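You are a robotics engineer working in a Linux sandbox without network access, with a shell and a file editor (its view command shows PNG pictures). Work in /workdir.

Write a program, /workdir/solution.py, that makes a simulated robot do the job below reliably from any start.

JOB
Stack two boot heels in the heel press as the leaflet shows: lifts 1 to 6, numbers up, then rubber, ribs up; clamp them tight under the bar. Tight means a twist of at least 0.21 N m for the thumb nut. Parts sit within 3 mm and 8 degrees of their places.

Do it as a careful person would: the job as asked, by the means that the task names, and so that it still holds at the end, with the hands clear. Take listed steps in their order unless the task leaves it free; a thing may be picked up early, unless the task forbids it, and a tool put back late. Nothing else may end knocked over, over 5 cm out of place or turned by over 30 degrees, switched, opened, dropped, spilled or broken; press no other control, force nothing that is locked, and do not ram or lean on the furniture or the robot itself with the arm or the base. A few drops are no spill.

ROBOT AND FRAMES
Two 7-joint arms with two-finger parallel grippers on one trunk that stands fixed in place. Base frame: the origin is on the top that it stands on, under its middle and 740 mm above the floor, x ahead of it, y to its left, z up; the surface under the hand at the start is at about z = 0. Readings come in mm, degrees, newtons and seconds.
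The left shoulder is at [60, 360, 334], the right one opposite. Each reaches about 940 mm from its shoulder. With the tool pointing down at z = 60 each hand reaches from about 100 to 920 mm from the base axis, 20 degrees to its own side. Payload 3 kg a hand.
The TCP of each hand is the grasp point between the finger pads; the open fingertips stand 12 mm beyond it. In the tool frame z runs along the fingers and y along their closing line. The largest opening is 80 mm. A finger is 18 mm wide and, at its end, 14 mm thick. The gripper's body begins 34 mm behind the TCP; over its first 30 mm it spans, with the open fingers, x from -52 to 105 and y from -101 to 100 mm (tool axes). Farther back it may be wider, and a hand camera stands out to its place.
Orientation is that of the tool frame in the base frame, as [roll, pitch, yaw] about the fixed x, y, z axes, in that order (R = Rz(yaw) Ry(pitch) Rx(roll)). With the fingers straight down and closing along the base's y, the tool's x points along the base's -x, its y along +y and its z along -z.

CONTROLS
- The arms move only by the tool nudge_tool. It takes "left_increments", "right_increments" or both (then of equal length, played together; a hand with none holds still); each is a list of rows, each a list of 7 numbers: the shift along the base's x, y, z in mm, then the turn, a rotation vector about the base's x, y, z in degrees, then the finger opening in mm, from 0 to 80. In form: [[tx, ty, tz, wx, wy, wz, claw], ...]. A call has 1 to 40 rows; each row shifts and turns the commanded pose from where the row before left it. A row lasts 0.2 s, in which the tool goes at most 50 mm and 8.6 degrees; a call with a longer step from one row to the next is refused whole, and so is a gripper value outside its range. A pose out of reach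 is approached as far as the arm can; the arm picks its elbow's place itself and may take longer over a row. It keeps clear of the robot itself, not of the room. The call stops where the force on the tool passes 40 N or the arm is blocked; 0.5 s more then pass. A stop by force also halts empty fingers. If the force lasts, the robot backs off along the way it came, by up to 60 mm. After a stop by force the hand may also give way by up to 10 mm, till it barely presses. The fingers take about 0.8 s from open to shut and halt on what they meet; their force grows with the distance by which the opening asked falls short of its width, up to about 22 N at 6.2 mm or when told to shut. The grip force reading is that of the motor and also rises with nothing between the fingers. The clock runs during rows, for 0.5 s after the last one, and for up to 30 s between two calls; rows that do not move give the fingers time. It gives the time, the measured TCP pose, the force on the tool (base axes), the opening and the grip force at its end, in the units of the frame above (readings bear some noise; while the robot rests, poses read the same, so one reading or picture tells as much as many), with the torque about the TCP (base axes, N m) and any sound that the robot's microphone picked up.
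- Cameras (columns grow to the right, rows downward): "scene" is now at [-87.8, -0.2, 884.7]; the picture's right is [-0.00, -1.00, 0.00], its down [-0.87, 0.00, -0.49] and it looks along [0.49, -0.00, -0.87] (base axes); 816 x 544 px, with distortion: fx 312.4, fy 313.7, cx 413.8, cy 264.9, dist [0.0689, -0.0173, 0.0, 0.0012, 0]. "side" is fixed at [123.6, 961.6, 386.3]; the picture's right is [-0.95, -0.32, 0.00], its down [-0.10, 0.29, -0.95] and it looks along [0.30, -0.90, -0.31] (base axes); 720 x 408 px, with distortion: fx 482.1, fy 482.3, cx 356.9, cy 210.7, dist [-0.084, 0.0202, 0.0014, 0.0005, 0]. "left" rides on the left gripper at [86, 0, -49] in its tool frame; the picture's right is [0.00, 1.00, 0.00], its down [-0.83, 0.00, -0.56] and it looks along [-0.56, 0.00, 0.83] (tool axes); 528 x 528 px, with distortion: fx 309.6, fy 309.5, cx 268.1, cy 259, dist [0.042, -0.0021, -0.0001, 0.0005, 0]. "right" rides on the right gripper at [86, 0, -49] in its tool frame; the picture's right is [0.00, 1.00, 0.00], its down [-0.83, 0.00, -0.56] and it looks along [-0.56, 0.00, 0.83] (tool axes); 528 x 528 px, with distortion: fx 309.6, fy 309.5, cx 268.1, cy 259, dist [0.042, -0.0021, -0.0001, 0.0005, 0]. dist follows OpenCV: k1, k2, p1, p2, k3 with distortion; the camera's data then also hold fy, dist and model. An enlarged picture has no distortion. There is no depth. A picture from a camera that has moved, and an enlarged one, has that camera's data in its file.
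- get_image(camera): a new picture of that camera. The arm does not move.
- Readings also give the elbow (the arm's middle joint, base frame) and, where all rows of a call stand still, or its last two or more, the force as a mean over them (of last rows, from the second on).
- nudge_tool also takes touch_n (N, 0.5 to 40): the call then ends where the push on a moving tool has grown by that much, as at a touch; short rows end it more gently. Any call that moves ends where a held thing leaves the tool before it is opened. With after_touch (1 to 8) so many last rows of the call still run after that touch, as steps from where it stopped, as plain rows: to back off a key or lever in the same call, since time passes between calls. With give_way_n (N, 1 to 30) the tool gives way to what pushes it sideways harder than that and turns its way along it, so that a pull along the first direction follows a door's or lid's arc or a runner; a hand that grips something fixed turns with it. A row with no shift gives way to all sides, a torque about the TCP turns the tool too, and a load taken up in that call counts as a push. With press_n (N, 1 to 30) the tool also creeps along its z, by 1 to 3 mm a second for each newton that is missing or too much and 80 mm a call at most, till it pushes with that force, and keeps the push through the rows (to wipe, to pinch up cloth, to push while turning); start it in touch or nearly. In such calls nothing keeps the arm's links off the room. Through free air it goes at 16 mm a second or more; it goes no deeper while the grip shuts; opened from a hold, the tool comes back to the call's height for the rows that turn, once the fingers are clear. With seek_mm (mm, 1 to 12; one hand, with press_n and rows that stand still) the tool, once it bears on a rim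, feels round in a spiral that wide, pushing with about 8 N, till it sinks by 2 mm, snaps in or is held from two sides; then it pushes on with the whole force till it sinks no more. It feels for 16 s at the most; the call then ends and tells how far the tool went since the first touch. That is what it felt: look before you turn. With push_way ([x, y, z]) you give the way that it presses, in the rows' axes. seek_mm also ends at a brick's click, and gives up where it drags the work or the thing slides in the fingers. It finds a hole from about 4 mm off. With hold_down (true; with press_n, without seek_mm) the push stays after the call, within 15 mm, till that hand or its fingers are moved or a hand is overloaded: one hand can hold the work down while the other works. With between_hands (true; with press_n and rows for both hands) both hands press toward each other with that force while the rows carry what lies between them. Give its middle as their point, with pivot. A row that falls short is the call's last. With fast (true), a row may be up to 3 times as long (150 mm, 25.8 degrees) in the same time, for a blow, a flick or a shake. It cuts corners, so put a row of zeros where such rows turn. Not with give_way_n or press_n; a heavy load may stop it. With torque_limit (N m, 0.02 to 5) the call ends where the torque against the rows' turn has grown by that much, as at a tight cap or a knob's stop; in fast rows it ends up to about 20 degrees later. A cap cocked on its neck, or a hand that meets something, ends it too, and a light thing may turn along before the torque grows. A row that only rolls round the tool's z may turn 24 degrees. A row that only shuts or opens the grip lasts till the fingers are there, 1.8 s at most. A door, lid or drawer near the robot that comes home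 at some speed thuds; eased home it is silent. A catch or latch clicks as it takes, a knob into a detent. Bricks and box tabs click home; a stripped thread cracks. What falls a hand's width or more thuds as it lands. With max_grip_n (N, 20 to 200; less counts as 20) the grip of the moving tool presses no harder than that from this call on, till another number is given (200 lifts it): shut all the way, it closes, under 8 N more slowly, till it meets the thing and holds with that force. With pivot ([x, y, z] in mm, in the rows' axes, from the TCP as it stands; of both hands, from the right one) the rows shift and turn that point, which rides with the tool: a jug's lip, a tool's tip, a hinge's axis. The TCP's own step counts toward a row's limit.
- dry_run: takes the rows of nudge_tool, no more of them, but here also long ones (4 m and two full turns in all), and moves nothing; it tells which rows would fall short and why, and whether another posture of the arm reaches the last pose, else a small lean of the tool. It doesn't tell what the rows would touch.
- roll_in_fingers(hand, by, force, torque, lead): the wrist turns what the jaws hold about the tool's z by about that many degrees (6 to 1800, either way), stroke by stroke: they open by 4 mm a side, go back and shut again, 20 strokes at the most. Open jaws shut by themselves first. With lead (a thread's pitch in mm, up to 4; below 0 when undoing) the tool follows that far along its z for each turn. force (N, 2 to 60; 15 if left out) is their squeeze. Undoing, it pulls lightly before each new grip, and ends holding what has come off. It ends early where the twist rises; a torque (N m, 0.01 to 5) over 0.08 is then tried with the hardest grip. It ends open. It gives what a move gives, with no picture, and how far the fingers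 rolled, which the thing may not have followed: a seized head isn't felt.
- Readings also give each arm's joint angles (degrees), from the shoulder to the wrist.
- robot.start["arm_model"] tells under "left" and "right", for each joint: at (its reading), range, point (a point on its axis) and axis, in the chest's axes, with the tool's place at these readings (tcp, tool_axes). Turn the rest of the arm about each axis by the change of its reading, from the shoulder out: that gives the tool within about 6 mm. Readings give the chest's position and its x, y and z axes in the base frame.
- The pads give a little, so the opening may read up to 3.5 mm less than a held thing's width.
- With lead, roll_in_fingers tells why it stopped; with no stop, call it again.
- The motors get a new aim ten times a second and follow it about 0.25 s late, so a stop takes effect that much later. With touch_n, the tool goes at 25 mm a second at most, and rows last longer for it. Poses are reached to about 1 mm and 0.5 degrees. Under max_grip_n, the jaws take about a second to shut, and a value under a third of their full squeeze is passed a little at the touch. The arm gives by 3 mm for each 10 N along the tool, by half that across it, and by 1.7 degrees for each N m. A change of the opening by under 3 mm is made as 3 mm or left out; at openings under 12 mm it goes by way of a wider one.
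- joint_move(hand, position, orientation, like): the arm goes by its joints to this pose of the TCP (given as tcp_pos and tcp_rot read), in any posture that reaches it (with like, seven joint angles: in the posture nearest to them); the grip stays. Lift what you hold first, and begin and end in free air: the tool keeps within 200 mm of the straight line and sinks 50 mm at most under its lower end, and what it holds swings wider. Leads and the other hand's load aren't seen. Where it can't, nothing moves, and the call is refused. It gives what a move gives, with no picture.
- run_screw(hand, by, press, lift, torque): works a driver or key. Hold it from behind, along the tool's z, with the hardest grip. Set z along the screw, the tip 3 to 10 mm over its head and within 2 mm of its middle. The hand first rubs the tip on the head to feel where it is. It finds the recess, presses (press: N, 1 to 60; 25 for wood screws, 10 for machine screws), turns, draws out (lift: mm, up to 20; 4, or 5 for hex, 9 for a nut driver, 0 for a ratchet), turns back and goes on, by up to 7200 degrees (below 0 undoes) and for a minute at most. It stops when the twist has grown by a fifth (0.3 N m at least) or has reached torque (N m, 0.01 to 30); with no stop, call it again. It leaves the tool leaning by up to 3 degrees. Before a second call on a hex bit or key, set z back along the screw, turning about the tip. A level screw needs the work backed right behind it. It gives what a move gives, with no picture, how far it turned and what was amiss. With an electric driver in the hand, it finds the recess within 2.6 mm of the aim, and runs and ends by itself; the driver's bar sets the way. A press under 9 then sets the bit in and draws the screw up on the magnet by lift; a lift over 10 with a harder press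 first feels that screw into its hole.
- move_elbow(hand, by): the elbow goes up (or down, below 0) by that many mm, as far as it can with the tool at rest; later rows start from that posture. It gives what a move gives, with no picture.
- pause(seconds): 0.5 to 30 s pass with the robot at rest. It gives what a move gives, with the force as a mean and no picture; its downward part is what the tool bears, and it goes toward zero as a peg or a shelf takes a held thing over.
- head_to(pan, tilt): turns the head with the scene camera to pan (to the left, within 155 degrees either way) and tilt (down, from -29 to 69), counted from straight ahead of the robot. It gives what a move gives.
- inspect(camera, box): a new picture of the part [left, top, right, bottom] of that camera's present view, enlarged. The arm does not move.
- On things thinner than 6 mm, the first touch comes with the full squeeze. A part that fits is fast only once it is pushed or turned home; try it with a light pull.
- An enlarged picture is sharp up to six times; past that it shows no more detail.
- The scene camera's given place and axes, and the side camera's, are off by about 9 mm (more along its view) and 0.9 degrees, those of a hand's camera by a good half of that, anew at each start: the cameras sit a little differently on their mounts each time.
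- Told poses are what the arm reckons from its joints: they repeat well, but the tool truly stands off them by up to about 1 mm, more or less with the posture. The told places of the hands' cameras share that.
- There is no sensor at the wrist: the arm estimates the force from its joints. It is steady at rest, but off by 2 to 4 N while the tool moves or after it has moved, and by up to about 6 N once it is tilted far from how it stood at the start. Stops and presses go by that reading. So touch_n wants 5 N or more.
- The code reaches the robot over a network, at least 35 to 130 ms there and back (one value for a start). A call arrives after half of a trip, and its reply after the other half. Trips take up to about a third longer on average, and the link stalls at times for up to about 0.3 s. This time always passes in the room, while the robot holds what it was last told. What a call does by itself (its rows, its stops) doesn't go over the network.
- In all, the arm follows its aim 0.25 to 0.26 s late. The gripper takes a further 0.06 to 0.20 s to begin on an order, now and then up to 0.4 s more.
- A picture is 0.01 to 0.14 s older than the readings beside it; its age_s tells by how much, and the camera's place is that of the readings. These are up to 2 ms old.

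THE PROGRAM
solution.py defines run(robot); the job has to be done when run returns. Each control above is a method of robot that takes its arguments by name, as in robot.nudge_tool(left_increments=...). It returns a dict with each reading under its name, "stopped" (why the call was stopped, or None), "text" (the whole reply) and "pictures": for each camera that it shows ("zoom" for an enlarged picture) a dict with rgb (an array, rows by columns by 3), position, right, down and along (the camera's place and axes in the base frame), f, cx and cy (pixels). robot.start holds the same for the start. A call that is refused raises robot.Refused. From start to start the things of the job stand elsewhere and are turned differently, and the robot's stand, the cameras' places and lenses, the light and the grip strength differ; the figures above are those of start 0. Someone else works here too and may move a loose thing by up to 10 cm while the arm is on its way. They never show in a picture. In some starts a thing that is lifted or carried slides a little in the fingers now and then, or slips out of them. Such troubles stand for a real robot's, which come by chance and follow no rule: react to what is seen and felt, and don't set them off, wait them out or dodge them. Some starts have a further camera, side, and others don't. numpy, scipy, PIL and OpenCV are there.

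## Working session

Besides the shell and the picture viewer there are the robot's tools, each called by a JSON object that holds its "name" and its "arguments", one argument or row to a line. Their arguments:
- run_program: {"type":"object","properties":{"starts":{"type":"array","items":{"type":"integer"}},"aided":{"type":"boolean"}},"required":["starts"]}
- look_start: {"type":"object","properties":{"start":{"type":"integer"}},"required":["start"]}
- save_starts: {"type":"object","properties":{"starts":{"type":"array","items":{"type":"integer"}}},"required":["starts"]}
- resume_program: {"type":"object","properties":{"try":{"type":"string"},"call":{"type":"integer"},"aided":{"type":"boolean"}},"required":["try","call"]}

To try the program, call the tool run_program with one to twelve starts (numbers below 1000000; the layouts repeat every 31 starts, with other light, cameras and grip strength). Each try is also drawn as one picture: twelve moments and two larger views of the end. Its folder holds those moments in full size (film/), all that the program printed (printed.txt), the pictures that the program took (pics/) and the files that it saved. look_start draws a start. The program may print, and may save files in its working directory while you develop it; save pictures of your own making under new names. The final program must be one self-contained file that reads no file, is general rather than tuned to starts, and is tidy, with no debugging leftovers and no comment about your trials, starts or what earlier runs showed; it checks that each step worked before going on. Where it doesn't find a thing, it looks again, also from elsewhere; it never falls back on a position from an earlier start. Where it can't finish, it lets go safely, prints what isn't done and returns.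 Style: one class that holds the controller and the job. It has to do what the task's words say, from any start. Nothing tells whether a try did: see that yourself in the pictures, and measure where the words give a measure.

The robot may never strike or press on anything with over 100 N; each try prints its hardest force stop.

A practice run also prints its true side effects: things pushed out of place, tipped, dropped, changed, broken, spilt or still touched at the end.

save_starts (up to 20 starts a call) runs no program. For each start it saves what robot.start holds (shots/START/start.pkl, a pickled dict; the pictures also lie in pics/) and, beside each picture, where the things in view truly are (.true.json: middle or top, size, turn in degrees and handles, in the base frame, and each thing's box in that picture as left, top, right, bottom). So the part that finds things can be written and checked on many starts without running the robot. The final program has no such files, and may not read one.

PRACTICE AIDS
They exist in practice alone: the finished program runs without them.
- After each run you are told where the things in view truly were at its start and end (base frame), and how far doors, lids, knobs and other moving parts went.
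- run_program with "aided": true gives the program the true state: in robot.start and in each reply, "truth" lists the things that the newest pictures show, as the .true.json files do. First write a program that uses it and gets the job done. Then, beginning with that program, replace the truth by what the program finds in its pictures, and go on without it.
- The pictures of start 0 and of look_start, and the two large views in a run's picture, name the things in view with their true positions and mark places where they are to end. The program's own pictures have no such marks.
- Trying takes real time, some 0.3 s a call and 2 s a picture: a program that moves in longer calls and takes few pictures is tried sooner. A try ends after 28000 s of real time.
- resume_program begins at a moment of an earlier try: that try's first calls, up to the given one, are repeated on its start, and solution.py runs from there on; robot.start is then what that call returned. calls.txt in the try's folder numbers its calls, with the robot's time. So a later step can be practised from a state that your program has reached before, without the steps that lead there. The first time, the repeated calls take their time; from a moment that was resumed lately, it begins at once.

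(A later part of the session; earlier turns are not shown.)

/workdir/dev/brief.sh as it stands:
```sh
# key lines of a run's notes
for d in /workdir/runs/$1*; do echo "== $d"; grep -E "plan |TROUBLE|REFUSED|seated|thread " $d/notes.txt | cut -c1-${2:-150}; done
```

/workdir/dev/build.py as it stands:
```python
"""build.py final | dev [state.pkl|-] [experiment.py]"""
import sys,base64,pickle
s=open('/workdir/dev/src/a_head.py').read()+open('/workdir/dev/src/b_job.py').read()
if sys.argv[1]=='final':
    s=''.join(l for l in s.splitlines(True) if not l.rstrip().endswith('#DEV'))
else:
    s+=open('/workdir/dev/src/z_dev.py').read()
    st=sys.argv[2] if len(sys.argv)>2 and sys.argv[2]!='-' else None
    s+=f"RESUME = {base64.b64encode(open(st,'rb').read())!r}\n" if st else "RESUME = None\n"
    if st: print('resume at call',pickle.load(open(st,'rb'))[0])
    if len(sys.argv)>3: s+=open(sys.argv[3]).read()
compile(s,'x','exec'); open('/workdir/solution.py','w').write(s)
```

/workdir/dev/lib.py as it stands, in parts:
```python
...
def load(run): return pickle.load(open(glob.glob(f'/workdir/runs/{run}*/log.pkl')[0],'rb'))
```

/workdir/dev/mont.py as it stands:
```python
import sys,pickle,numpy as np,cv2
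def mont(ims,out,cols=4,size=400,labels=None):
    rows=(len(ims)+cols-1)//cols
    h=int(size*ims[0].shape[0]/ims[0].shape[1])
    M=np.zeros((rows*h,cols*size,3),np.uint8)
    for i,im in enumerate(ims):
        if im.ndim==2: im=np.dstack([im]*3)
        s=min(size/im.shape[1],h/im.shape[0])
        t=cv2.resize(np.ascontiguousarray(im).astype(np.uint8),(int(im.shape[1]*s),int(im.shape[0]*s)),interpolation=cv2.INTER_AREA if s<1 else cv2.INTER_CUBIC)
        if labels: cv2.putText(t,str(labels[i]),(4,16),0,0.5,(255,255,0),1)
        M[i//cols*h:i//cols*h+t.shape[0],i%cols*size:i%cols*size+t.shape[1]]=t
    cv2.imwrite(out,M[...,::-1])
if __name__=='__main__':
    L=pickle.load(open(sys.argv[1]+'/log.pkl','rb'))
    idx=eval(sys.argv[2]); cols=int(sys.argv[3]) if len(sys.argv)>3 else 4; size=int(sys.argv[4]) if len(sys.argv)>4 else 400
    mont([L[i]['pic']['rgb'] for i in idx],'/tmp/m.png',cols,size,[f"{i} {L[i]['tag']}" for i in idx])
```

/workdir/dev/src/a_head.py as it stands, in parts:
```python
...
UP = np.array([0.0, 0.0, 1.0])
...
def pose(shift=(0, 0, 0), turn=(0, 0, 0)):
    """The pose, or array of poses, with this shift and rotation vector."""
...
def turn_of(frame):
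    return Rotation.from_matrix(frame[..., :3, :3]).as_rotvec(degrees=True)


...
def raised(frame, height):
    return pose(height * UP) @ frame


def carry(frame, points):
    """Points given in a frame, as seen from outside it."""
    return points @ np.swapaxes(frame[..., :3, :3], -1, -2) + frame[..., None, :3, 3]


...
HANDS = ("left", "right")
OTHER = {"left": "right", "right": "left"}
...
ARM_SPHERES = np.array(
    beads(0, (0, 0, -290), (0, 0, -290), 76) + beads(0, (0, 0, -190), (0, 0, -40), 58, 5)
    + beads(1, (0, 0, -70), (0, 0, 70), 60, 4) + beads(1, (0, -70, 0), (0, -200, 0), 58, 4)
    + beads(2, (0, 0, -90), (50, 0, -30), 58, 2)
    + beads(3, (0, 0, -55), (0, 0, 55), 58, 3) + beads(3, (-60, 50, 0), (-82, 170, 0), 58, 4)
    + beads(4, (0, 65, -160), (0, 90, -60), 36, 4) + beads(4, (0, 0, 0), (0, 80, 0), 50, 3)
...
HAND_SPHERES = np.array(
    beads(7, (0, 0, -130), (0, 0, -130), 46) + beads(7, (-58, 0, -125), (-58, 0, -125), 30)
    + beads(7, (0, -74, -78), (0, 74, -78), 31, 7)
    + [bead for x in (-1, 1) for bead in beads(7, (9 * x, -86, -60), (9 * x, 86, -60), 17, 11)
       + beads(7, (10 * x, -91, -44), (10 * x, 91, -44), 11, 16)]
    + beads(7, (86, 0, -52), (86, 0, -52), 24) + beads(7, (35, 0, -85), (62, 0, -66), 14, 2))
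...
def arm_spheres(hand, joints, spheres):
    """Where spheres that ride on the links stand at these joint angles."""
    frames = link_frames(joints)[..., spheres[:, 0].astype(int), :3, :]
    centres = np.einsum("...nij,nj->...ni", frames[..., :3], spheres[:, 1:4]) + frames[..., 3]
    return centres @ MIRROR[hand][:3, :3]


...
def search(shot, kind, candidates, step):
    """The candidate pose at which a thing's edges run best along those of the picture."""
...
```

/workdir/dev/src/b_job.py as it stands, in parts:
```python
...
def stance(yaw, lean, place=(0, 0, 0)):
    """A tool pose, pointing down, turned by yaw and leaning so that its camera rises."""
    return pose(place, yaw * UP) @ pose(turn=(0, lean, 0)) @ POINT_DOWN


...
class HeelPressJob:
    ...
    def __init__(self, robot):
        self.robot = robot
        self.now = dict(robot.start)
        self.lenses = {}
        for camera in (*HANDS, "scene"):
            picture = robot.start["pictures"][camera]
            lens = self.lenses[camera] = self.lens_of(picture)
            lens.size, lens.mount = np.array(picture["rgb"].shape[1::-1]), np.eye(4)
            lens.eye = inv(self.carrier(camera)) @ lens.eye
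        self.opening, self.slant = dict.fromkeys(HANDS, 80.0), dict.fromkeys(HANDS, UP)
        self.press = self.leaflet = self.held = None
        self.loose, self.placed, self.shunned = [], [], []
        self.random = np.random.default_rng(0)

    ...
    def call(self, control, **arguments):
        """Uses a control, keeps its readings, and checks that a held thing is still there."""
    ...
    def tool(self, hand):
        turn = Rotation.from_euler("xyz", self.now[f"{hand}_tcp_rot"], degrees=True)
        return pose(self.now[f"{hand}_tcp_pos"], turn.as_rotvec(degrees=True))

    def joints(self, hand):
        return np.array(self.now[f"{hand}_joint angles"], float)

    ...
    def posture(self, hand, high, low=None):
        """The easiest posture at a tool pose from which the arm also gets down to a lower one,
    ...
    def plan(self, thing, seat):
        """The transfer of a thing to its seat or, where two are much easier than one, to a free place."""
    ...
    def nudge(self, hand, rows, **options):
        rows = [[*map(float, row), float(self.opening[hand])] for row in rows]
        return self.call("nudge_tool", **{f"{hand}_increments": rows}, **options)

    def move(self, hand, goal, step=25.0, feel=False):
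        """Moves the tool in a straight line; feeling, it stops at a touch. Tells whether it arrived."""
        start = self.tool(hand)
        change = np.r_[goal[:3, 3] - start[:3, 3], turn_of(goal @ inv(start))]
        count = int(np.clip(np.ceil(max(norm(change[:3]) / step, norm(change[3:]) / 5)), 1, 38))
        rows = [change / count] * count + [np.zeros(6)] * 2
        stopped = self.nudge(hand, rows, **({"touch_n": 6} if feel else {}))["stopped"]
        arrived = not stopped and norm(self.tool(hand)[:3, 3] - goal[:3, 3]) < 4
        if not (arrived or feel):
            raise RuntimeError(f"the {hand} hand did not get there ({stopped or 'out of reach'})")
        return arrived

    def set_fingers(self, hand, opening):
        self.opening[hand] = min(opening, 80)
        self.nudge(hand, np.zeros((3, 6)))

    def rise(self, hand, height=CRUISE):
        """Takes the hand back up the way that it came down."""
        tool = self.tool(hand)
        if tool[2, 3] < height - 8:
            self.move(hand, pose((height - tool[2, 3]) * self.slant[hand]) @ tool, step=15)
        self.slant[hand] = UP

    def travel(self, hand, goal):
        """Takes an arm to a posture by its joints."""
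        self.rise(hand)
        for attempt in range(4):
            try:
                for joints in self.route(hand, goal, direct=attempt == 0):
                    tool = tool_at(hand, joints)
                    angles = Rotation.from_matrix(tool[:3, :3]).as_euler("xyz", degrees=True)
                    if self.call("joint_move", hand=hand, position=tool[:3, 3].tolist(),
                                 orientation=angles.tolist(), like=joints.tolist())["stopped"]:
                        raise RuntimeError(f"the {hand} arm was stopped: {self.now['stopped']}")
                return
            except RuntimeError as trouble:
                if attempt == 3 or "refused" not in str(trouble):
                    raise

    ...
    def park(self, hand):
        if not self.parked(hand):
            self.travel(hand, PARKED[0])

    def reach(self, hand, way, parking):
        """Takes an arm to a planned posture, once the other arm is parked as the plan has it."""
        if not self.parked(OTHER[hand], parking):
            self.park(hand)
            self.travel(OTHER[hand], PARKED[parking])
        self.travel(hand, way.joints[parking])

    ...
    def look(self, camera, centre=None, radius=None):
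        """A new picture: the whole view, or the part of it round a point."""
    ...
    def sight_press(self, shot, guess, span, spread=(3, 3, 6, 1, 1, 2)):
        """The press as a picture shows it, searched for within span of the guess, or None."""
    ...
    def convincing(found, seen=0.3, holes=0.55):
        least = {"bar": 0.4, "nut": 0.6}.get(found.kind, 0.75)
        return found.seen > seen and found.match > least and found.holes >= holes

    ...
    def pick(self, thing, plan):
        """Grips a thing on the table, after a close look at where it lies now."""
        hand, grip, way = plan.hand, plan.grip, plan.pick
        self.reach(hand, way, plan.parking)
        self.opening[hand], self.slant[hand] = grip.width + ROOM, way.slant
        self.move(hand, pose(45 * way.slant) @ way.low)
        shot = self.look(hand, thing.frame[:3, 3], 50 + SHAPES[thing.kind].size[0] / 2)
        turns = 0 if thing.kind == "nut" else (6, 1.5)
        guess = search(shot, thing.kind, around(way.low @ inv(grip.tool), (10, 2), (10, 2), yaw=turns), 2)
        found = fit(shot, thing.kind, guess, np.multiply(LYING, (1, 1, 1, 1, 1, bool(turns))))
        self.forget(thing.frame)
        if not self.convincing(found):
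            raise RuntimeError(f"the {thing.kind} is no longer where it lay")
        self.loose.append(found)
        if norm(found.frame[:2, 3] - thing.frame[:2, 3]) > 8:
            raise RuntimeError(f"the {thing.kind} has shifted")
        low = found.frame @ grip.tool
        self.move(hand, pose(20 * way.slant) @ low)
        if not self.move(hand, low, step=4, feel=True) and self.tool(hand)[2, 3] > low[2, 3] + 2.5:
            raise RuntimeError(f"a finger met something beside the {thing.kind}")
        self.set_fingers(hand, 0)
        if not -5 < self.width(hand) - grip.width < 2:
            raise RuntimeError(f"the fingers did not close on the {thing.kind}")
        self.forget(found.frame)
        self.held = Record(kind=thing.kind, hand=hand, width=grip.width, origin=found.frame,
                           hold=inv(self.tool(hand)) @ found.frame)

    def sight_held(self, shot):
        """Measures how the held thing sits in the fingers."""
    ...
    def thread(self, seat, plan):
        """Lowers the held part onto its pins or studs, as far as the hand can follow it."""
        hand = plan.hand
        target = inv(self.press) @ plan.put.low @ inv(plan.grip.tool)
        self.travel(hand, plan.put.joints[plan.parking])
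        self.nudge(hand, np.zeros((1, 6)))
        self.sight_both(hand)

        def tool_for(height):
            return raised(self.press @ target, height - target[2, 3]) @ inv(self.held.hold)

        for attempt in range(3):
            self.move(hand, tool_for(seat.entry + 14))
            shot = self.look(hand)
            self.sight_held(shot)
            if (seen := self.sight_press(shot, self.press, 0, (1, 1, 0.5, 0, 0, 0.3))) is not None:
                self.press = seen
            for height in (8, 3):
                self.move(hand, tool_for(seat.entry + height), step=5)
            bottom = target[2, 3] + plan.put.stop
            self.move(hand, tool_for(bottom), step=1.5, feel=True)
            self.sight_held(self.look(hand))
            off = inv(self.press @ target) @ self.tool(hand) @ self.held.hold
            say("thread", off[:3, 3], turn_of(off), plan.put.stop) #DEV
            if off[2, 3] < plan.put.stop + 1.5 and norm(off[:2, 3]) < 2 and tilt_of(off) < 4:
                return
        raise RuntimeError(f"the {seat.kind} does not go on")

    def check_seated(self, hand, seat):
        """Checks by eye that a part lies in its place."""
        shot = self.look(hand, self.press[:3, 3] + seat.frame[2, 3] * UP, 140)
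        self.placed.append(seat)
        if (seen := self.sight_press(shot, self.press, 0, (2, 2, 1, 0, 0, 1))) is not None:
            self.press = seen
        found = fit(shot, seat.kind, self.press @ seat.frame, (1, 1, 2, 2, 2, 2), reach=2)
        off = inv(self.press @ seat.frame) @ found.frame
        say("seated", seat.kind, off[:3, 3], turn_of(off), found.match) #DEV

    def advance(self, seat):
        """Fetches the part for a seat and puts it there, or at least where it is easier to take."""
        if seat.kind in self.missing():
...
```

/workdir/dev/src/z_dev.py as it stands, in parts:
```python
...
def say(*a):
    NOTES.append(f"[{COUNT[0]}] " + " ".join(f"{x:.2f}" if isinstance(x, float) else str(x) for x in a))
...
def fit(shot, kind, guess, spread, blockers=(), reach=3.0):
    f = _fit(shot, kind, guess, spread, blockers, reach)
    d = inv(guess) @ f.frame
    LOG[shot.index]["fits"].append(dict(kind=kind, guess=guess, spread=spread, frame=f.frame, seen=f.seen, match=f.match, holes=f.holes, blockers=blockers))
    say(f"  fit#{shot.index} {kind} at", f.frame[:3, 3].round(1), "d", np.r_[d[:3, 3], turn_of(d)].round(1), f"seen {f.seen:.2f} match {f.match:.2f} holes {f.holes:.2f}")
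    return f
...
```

```bash
cd /workdir/dev; head -5 ../runs/013_start0/printed.txt; python3 - <<'EOF'
s=open('src/b_job.py').read()
a=s.index('    def move('); b=s.index('    def set_fingers(')
s=s[:a]+'''    def move(self, hand, goal, step=25.0, touch=None):
        """Moves the tool in a straight line, or till a touch of that force. Tells whether it arrived."""
        start = self.aim[hand]
        change = np.r_[goal[:3, 3] - start[:3, 3], turn_of(goal @ inv(start))]
        count = int(np.clip(np.ceil(max(norm(change[:3]) / step, norm(change[3:]) / 5)), 1, 38))
        rows = [change / count] * count + [np.zeros(6)] * 2
        stopped = self.nudge(hand, rows, **({"touch_n": touch} if touch else {}))["stopped"]
        arrived = not stopped and norm(self.tool(hand)[:3, 3] - goal[:3, 3]) < 4
        self.aim[hand] = goal if arrived else self.tool(hand)
        if not (arrived or touch):
            raise RuntimeError(f"the {hand} hand did not get there ({stopped or 'out of reach'})")
        return arrived

'''+s[b:]
s=s.replace("feel=True","touch=7")
s=s.replace('''                    if self.call("joint_move", hand=hand, position=tool[:3, 3].tolist(),
                                 orientation=angles.tolist(), like=joints.tolist())["stopped"]:
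                        raise RuntimeError(f"the {hand} arm was stopped: {self.now['stopped']}")
''','''                    stopped = self.call("joint_move", hand=hand, position=tool[:3, 3].tolist(),
                                        orientation=angles.tolist(), like=joints.tolist())["stopped"]
                    self.aim[hand] = self.tool(hand) if stopped else tool
                    if stopped:
                        raise RuntimeError(f"the {hand} arm was stopped: {stopped}")
''')
s=s.replace('''        self.press = self.leaflet = self.held = None
''','''        self.aim = {hand: self.tool(hand) for hand in HANDS}
        self.press = self.leaflet = self.held = None
''')
s=s.replace('''        tool = self.tool(hand)
        if tool[2, 3] < height - 8:''','''        tool = self.aim[hand]
        if tool[2, 3] < height - 8:''')
a=s.index('        for attempt in range(3):\n            self.move(hand, tool_for(seat.entry + 14))'); b=s.index('    def check_seated(')
s=s[:a]+'''        bottom = target[2, 3] + plan.put.stop
        for attempt in range(3):
            self.move(hand, tool_for(seat.entry + 10))
            shot = self.look(hand)
            self.sight_held(shot)
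            if (seen := self.sight_press(shot, self.press, 0, (1, 1, 0.5, 0, 0, 0.3))) is not None:
                self.press = seen
            self.move(hand, tool_for(seat.entry + 4), step=3)
            for touch in (7, 9):
                if self.move(hand, tool_for(bottom), step=2, touch=touch):
                    break
                if not bottom + 2 < (self.tool(hand) @ self.held.hold)[2, 3] < seat.entry - 5:
                    break
            expected = self.tool(hand) @ self.held.hold
            found = fit(self.look(hand), seat.kind, expected, (0.5, 0.5, 0.5, 0.5, 0.5, 0.5), reach=1)
            say("thread", (inv(self.press @ target) @ expected)[:3, 3], found.match, plan.put.stop) #DEV
            if expected[2, 3] < self.press[2, 3] + bottom + 2.5 and self.convincing(found, holes=0):
                return
        raise RuntimeError(f"the {seat.kind} does not go on")

'''+s[b:]
open('src/b_job.py','w').write(s)
EOF
python3 build.py dev
```

```text
joint [-0.4  0.6 -0.8]
[0. 0. 0.] 1 2 err [ 0.1  0.6 -0.5] [-0.1 -0.1 -0.3] [55. -1.] [-0.1, -0.6, -2.0] 
[0. 0. 0.] 1 2 err [ 0.1  0.6 -0.5] [-0.1 -0.1 -0.3] [55. -1.] [-0.1, -0.8, -1.9] 
[0. 0. 0.] 1 10 err [ 0.1  0.6 -0.5] [-0.1 -0.1 -0.3] [55. -1.] [-0.2, -0.8, -2.0] 
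[  0.   0. -40.] 2 2 err [ 0.1 -0.3 -0.1] [-0.1  0.   0.1] [56. -0.] [0.0, 2.1, 0.4] 
```

{"name": "run_program", "arguments": {
  "starts": [0]
}}

```text
start 0: the program ran to its end; ended at 496 s after 294 calls; force stops 0; side effects: none; picture: runs/014_start0/film.png
truly, at the start (base frame, mm): heel press middle [232.0, 97.0, 44.0], turned -98.0 degrees; heel lift middle [211.0, 397.0, 4.0], turned -77.0 degrees; heel lift middle [426.0, -219.0, 4.0], turned -65.0 degrees; heel lift middle [197.0, -75.0, 4.0], turned -110.0 degrees; heel lift middle [335.0, 277.0, 4.0], turned -100.0 degrees; heel lift middle [238.0, -172.0, 4.0], turned -104.0 degrees; heel lift middle [428.0, 360.0, 4.0], turned -75.0 degrees; heel lift middle [315.0, -86.0, 4.0], turned -101.0 degrees; heel lift middle [223.0, 281.0, 4.0], turned -90.0 degrees; heel lift middle [461.0, -7.0, 4.0], turned -114.0 degrees; heel lift middle [318.0, 409.0, 4.0], turned -97.0 degrees; heel lift middle [465.0, 262.0, 4.0], turned -106.0 degrees; heel lift middle [413.0, -136.0, 4.0], turned -79.0 degrees; rubber top piece middle [444.0, 185.0, 3.0], turned -88.0 degrees; rubber top piece middle [314.0, -169.0, 3.0], turned -101.0 degrees; clamp bar middle [356.0, 109.0, 6.0], turned -78.0 degrees
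truly, at the end (base frame, mm): heel press middle [232.0, 97.0, 44.0], turned -98.0 degrees; heel lift middle [243.0, 139.0, 18.0], turned -98.0 degrees; heel lift middle [232.0, 55.0, 18.0], turned -98.0 degrees; heel lift middle [230.0, 56.0, 25.0], turned -97.0 degrees; heel lift middle [242.0, 138.0, 25.0], turned -98.0 degrees; heel lift middle [229.0, 56.0, 32.0], turned -97.0 degrees; heel lift middle [240.0, 139.0, 32.0], turned -98.0 degrees; heel lift middle [228.0, 56.0, 39.0], turned -97.0 degrees; heel lift middle [223.0, 281.0, 4.0], turned -90.0 degrees; heel lift middle [461.0, -7.0, 4.0], turned -114.0 degrees; heel lift middle [318.0, 409.0, 4.0], turned -97.0 degrees; heel lift middle [465.0, 262.0, 4.0], turned -106.0 degrees; heel lift middle [413.0, -136.0, 4.0], turned -79.0 degrees; rubber top piece middle [444.0, 185.0, 3.0], turned -88.0 degrees; rubber top piece middle [314.0, -169.0, 3.0], turned -101.0 degrees; clamp bar middle [356.0, 109.0, 6.0], turned -78.0 degrees
Trying again: the lift 3 is no longer where it lay.
Trying again: the right hand did not get there (out of reach).
Trying again: the right hand did not get there (out of reach).
Trying again: the right hand did not get there (out of reach).
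Trying again: the right hand did not get there (out of reach).
Trying again: the right hand did not get there (out of reach).
Trying again: the right hand did not get there (out of reach).
Trying again: the right hand did not get there (out of reach).
Trying again: the right hand did not get there (out of reach).
Traceback (most recent call last):
  File "solution.py", line 1194, in run
    (EXPERIMENT or HeelPressJob.run)(job)
    ~~~~~~~~~~~~~~~~~~~~~~~~~~~~~~~~^^^^^
  File "solution.py", line 1136, in run
    self.fill(seat)
    ~~~~~~~~~^^^^^^
  File "solution.py", line 1116, in fill
    raise RuntimeError(f"the {seat.kind} could not be fitted")
RuntimeError: the lift 4 could not be fitted

calls 294 pictures 118 real 436
```

```bash
cd /workdir/dev; bash brief.sh 014 | head -32; grep -v "fit#" ../runs/014_start0/notes.txt | sed -n '/checkpoint 7/,$p' | head -14 | cut -c1-200
```

```text
== /workdir/runs/014_start0
[42] plan lift 1 1 [ 427.25 -217.01] right 1.60 0 direct [ 24.  24. -88.]
[58] thread [ 0.05  0.07 -0.23] 0.93 0.00
[61] seated lift 1 [-0.51  0.39 -0.32] [ 1.46 -0.14  0.06] 0.98
[61] plan lift 1 -1 [208.37 397.72] left 7.63 0 direct [ 33.  33. -86.]
[80] thread [0.46 0.04 1.09] 0.97 0.00
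[83] seated lift 1 [-0.05  0.27  0.57] [-0.35  0.23  0.26] 1.00
[83] plan lift 2 1 [197.61 -75.62] left 1.67 0 direct [ 24.  24. -88.]
[98] thread [ 0.3   0.09 -0.01] 0.97 0.00
[101] seated lift 2 [-0.41 -0.01  0.27] [-0.58  0.43  0.09] 0.99
[101] plan lift 2 -1 [333.17 277.83] left 1.98 0 direct [ 24.  24. -88.]
[116] thread [ 0.29 -0.06  0.56] 0.96 0.00
[119] seated lift 2 [ 0.36 -0.14  1.39] [-0.63  0.16 -0.04] 1.00
[119] plan lift 3 1 [ 239.9  -172.11] left 1.97 0 direct [ 24.  24. -88.]
[122] TROUBLE the lift 3 is no longer where it lay
[132] plan lift 3 1 [ 235.   -108.42] left 2.00 0 direct [ 24.  24. -88.]
[148] thread [0.38 0.19 1.14] 0.96 0.00
[151] seated lift 3 [-0.76 -1.02  2.39] [1.77 0.01 0.52] 0.99
[151] plan lift 3 -1 [425.87 361.93] left 2.02 0 direct [ 24.  24. -88.]
[166] thread [ 0.07 -0.04  1.  ] 0.95 0.00
[169] seated lift 3 [-0.01 -0.95  3.25] [ 3.34  0.43 -0.06] 0.97
[169] plan lift 4 1 [315.93 -84.91] left 2.10 0 direct [ 16.  16. -89.]
[184] thread [0.2  0.08 7.32] 0.98 6.00
[187] seated lift 4 [-0.39  0.34  0.02] [0.23 0.45 0.1 ] 0.99
[187] plan lift 4 -1 [220.95 281.46] right 6.61 3 direct [ 0. 10.  0.]
[193] TROUBLE the right hand did not get there (out of reach)
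[203] plan lift 4 -1 [220.96 281.48] right 6.01 3 direct [ 0. 10.  0.]
[206] TROUBLE the right hand did not get there (out of reach)
[216] plan lift 4 -1 [220.96 281.49] right 6.02 3 direct [ 0. 10.  0.]
[219] TROUBLE the right hand did not get there (out of reach)
[229] plan lift 4 -1 [220.97 281.5 ] right 6.02 3 direct [ 0. 10.  0.]
[232] TROUBLE the right hand did not get there (out of reach)
[187] checkpoint 7
[187] plan lift 4 -1 [220.95 281.46] right 6.61 3 direct [ 0. 10.  0.]
[188]     joint l t316 [511.5 530.1 246.2] q [-56  -4  34 135   9  52   5] [ 7.  0. -7. -0. -1.  0.  1.] F [ 1.9 -0.7 -0.9] w 56.60 
[189]     joint l t318 [287.9 780.7 288.6] q [-120  -10   60  130   -2   62  -18] [ 5.  2. -5.  0. -2.  0.  2.] F [-2.5 -0.3 -1.2] w 56.60 
[190]     joint r t321 [ 514.4 -542.2  378.4] q [-31 -17   8 133   2  54 -55] [ 1.  0. -1. -0. -1. -0.  1.] F [-1.5 -0.6 -0.8] w 65.50 
[191]     joint r t324 [372.7 107.3 205. ] q [  42   13   16  122  -18   48 -150] [-2.  0.  2.  0. -1.  0.  0.] F [-0.4  0.1 -1.2] w 65.50 
[192]     joint r t326 [220.8 259.3 134.1] q [  58   29   17  115  -11   29 -188] [-3.  0.  3.  0. -3.  0.  2.] F [ 2.1  1.6 -1.1] w 65.50 
[193]     nudge r t327 [220.6 267.5  91.7] q [  59   35   16  112  -14   25 -187]  F [-0.4  0.3  0. ] w 60.50 
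[193] TROUBLE the right hand did not get there (out of reach)
[194]     nudge r t330 [221.  259.6 135.3] q [  57   29   18  115  -12   29 -188]  F [-0.5  2.2 -1.7] w 60.50 
[195]     joint r t334 [ 554.4 -332.1  353.2] q [ -8  -7  11 122   1  70 -65] [-0.  0.  0. -0.  0.  0.  0.] F [-1.8  1.4 -0.2] w 60.50 
[196]     joint r t336 [ 297.9 -778.3  340.2] q [-76 -12  16 130  -1  62 -20] [ 4.  0. -4.  0. -1. -0.  0.] F [ 0.9  0.7 -1.6] w 60.50 
[203] plan lift 4 -1 [220.96 281.48] right 6.01 3 direct [ 0. 10.  0.]
[204]     joint r t347 [ 581.6 -255.9  495.4] q [   2  -18    8  120    4   56 -113] [ 0. -0. -0.  0. -0. -0.  0.] F [-0.2  2.1 -0.1] w 60.50 
```

```bash
cd /workdir/dev; cat > e2.py <<'EOF'
def EXPERIMENT(job):
    for hand in HANDS: job.move(hand, raised(job.tool(hand), 100))
    job.park("right"); job.park("left")
    hand="right"; T=stance(0,10,(0,0,0)); T=pose((221,260,135),-90*UP)@T
    way=job.posture(hand,T); job.reach(hand,way,3)
    def dry(goal):
        start=job.aim[hand]; change = np.r_[goal[:3, 3] - start[:3, 3], turn_of(goal @ inv(start))]
        r=job.robot.dry_run(right_increments=[[*map(float,change/10),60.0]]*10); return r
    r=dry(pose((0,21,-120))@T); print({k:v for k,v in r.items()})
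    r=dry(pose((60,21,-120))@T); print({k:v for k,v in r.items()})
    r=job.nudge(hand,[np.array([0,21,-90,0,0,0])/4]*4); print(r["text"])
EOF
python3 build.py dev - e2.py
```

```text
(no output)
```

{"name": "run_program", "arguments": {
  "starts": [0]
}}

```text
start 0: the program ran to its end; ended at 22 s after 12 calls; force stops 0; side effects: none; picture: runs/015_start0/film.png
truly, at the start (base frame, mm): heel press middle [232.0, 97.0, 44.0], turned -98.0 degrees; heel lift middle [211.0, 397.0, 4.0], turned -77.0 degrees; heel lift middle [426.0, -219.0, 4.0], turned -65.0 degrees; heel lift middle [197.0, -75.0, 4.0], turned -110.0 degrees; heel lift middle [335.0, 277.0, 4.0], turned -100.0 degrees; heel lift middle [238.0, -172.0, 4.0], turned -104.0 degrees; heel lift middle [428.0, 360.0, 4.0], turned -75.0 degrees; heel lift middle [315.0, -86.0, 4.0], turned -101.0 degrees; heel lift middle [223.0, 281.0, 4.0], turned -90.0 degrees; heel lift middle [461.0, -7.0, 4.0], turned -114.0 degrees; heel lift middle [318.0, 409.0, 4.0], turned -97.0 degrees; heel lift middle [465.0, 262.0, 4.0], turned -106.0 degrees; heel lift middle [413.0, -136.0, 4.0], turned -79.0 degrees; rubber top piece middle [444.0, 185.0, 3.0], turned -88.0 degrees; rubber top piece middle [314.0, -169.0, 3.0], turned -101.0 degrees; clamp bar middle [356.0, 109.0, 6.0], turned -78.0 degrees
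truly, at the end (base frame, mm): heel press middle [232.0, 97.0, 44.0], turned -98.0 degrees; heel lift middle [211.0, 397.0, 4.0], turned -77.0 degrees; heel lift middle [426.0, -219.0, 4.0], turned -65.0 degrees; heel lift middle [197.0, -75.0, 4.0], turned -110.0 degrees; heel lift middle [335.0, 277.0, 4.0], turned -100.0 degrees; heel lift middle [238.0, -172.0, 4.0], turned -104.0 degrees; heel lift middle [428.0, 360.0, 4.0], turned -75.0 degrees; heel lift middle [315.0, -86.0, 4.0], turned -101.0 degrees; heel lift middle [223.0, 281.0, 4.0], turned -90.0 degrees; heel lift middle [461.0, -7.0, 4.0], turned -114.0 degrees; heel lift middle [318.0, 409.0, 4.0], turned -97.0 degrees; heel lift middle [465.0, 262.0, 4.0], turned -106.0 degrees; heel lift middle [413.0, -136.0, 4.0], turned -79.0 degrees; rubber top piece middle [444.0, 185.0, 3.0], turned -88.0 degrees; rubber top piece middle [314.0, -169.0, 3.0], turned -101.0 degrees; clamp bar middle [356.0, 109.0, 6.0], turned -78.0 degrees
{'stopped': None, 'text': "right hand would fall short: row 4, 5, 6, 7, 8, 9, 10 (row 4: the arm would meet the robot's body; short by 9.0 mm and 0.0 degrees; no clear posture reaches the last pose from here; it does with the tool turned by [0.0, 15.0, 3.0] degrees about the base axes)", 'right hand would fall short': "row 4, 5, 6, 7, 8, 9, 10 (row 4: the arm would meet the robot's body; short by 9.0 mm and 0.0 degrees; no clear posture reaches the last pose from here; it does with the tool turned by [0.0, 15.0, 3.0] degrees about the base axes)", 'pictures': {}}
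{'stopped': None, 'text': 'every row is in reach', 'every row is in reach': '', 'pictures': {}}
time: 21.7
left_tcp_pos: [288.0, 780.8, 289.0]
left_tcp_rot: [172.0, -10.0, -138.1]
left_contact_force: [-1.3, -0.3, 1.9]
left_wrist_torque: [-0.27, -0.24, -0.01]
left_gripper_width: 80.1
left_grasp_force: 0.1
left_joint angles: [-119.3, -10.0, 59.7, 130.1, -2.4, 62.0, -18.0]
left_elbow: [129.0, 383.0, 651.9]
right_tcp_pos: [221.0, 267.6, 102.9]
right_tcp_rot: [-179.9, -9.8, 90.0]
right_contact_force: [1.4, -0.2, 1.2]
right_wrist_torque: [-0.05, -0.03, -0.05]
right_gripper_width: 80.1
right_grasp_force: 0.1
right_joint angles: [58.4, 33.5, 16.9, 112.3, -13.8, 26.6, -186.4]
right_elbow: [166.0, -143.0, 553.9]
right hand out of reach, approached as far as the arm can: row 2 (row 2: the arm would meet the robot's body; short by 13.0 mm and 0.0 degrees)
right joints allow a turn about the tool's z of: [0.0, -50.0]
chest position: [-0.0, -0.1, 334.1]
chest axes: [[1.0, 0.0, 0.0], [0.0, 1.0, 0.0], [0.0, 0.0, 1.0]]
head pan, tilt: [-0.2, 60.6]
placed 0
calls 12 pictures 0 real 10
```

```bash
cd /workdir/dev; cat > e2.py <<'EOF'
import re
def EXPERIMENT(job):
    for hand in HANDS: job.move(hand, raised(job.tool(hand), 100))
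    job.park("right"); job.park("left"); out=[]
    def probe(hand,A,B,tag):
        start=job.aim[hand]; mid=raised(A,max(0,150-A[2,3])); rows=[]
        for a,b,n in ((start,mid,2),(mid,A,1),(A,B,37)):
            c=np.r_[b[:3,3]-a[:3,3],turn_of(b@inv(a))]; rows+=[[*map(float,c/n),60.0]]*n
        t=job.robot.dry_run(**{hand+"_increments":rows})["text"]
        m=re.search(r"\(row (\d+): ([^;]*);",t)
        k=int(m.group(1))-4 if m else 37
        out.append(dict(hand=hand,tag=tag,k=k,why=m.group(2) if m else "",tool=pose((B-A)[:3,3]*(max(k,0)+.5)/37)@A,other=job.joints(OTHER[hand]),q=job.joints(hand)))
    for parking in (0,2):
        hand="right"; T=stance(0,0,(320,150,200))
        way=job.posture(hand,T); job.reach(hand,way,parking)
        for bearing in (-80,-55,-30,-10):
            d=np.array([np.cos(np.radians(bearing)),np.sin(np.radians(bearing)),0])
            for z in (15,70,130):
                for yaw,lean in ((bearing,0),(bearing,30),(bearing+90,0),(bearing+90,20)):
                    probe(hand,stance(yaw,lean,(60,360,z)+270*d),stance(yaw,lean,(60,360,z)+85*d),(parking,bearing,z,yaw-bearing,lean))
    job.park("right")
    hand="left"; way=job.posture(hand,stance(0,20,(380,300,200))); job.reach(hand,way,0)
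    for bearing in (-60,0,50):
        d=np.array([np.cos(np.radians(bearing)),np.sin(np.radians(bearing)),0])
        for z in (15,100):
            for yaw,lean in ((0,20),(0,42),(25,42),(-25,42),(25,20),(90,20)):
                probe(hand,stance(bearing+yaw,lean,(60,360,z)+270*d),stance(bearing+yaw,lean,(60,360,z)+85*d),(9,bearing,z,yaw,lean))
    pickle.dump(out,open("probe.pkl","wb"))
EOF
python3 build.py dev - e2.py
```

```text
(no output)
```

{"name": "run_program", "arguments": {
  "starts": [0]
}}

```text
start 0: the program ran to its end; ended at 57 s after 150 calls; force stops 0; side effects: none; picture: runs/016_start0/film.png
truly, at the start (base frame, mm): heel press middle [232.0, 97.0, 44.0], turned -98.0 degrees; heel lift middle [211.0, 397.0, 4.0], turned -77.0 degrees; heel lift middle [426.0, -219.0, 4.0], turned -65.0 degrees; heel lift middle [197.0, -75.0, 4.0], turned -110.0 degrees; heel lift middle [335.0, 277.0, 4.0], turned -100.0 degrees; heel lift middle [238.0, -172.0, 4.0], turned -104.0 degrees; heel lift middle [428.0, 360.0, 4.0], turned -75.0 degrees; heel lift middle [315.0, -86.0, 4.0], turned -101.0 degrees; heel lift middle [223.0, 281.0, 4.0], turned -90.0 degrees; heel lift middle [461.0, -7.0, 4.0], turned -114.0 degrees; heel lift middle [318.0, 409.0, 4.0], turned -97.0 degrees; heel lift middle [465.0, 262.0, 4.0], turned -106.0 degrees; heel lift middle [413.0, -136.0, 4.0], turned -79.0 degrees; rubber top piece middle [444.0, 185.0, 3.0], turned -88.0 degrees; rubber top piece middle [314.0, -169.0, 3.0], turned -101.0 degrees; clamp bar middle [356.0, 109.0, 6.0], turned -78.0 degrees
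truly, at the end (base frame, mm): heel press middle [232.0, 97.0, 44.0], turned -98.0 degrees; heel lift middle [211.0, 397.0, 4.0], turned -77.0 degrees; heel lift middle [426.0, -219.0, 4.0], turned -65.0 degrees; heel lift middle [197.0, -75.0, 4.0], turned -110.0 degrees; heel lift middle [335.0, 277.0, 4.0], turned -100.0 degrees; heel lift middle [238.0, -172.0, 4.0], turned -104.0 degrees; heel lift middle [428.0, 360.0, 4.0], turned -75.0 degrees; heel lift middle [315.0, -86.0, 4.0], turned -101.0 degrees; heel lift middle [223.0, 281.0, 4.0], turned -90.0 degrees; heel lift middle [461.0, -7.0, 4.0], turned -114.0 degrees; heel lift middle [318.0, 409.0, 4.0], turned -97.0 degrees; heel lift middle [465.0, 262.0, 4.0], turned -106.0 degrees; heel lift middle [413.0, -136.0, 4.0], turned -79.0 degrees; rubber top piece middle [444.0, 185.0, 3.0], turned -88.0 degrees; rubber top piece middle [314.0, -169.0, 3.0], turned -101.0 degrees; clamp bar middle [356.0, 109.0, 6.0], turned -78.0 degrees
placed 0
calls 150 pictures 0 real 121
```

```bash
cd /workdir/dev; cat > t.py <<'EOF'
from lib import *
P=pickle.load(open('../runs/016_start0/probe.pkl','rb'))
for p in P:
    h=p['hand']; T=p['tool']
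    if p['k']<=0 and p['tag'][0]!=9: continue
    g=HAND_SPHERES; C=carry(T,g[:,1:4]); r=g[:,4]
    S=arm_spheres('left',p['other'] if h=='right' else p['q'],ARM_SPHERES)[:14]
    d=cdist(C,S)-r[:,None]-ARM_SPHERES[:14,4]; i,j=np.unravel_index(d.argmin(),d.shape)
    rad=np.hypot(C[:,0]-60,C[:,1]-360)-r
    print(p['tag'],f"R{np.hypot(T[0,3]-60,T[1,3]-360):.0f}",p['why'][-14:],f"gap {d.min():.0f} s{j} rad {rad.min():.0f} z{C[rad.argmin(),2]:.0f}")
EOF
python3 t.py | paste - - | column -t -s$'\t'
```

```text
bash: column: command not found
```

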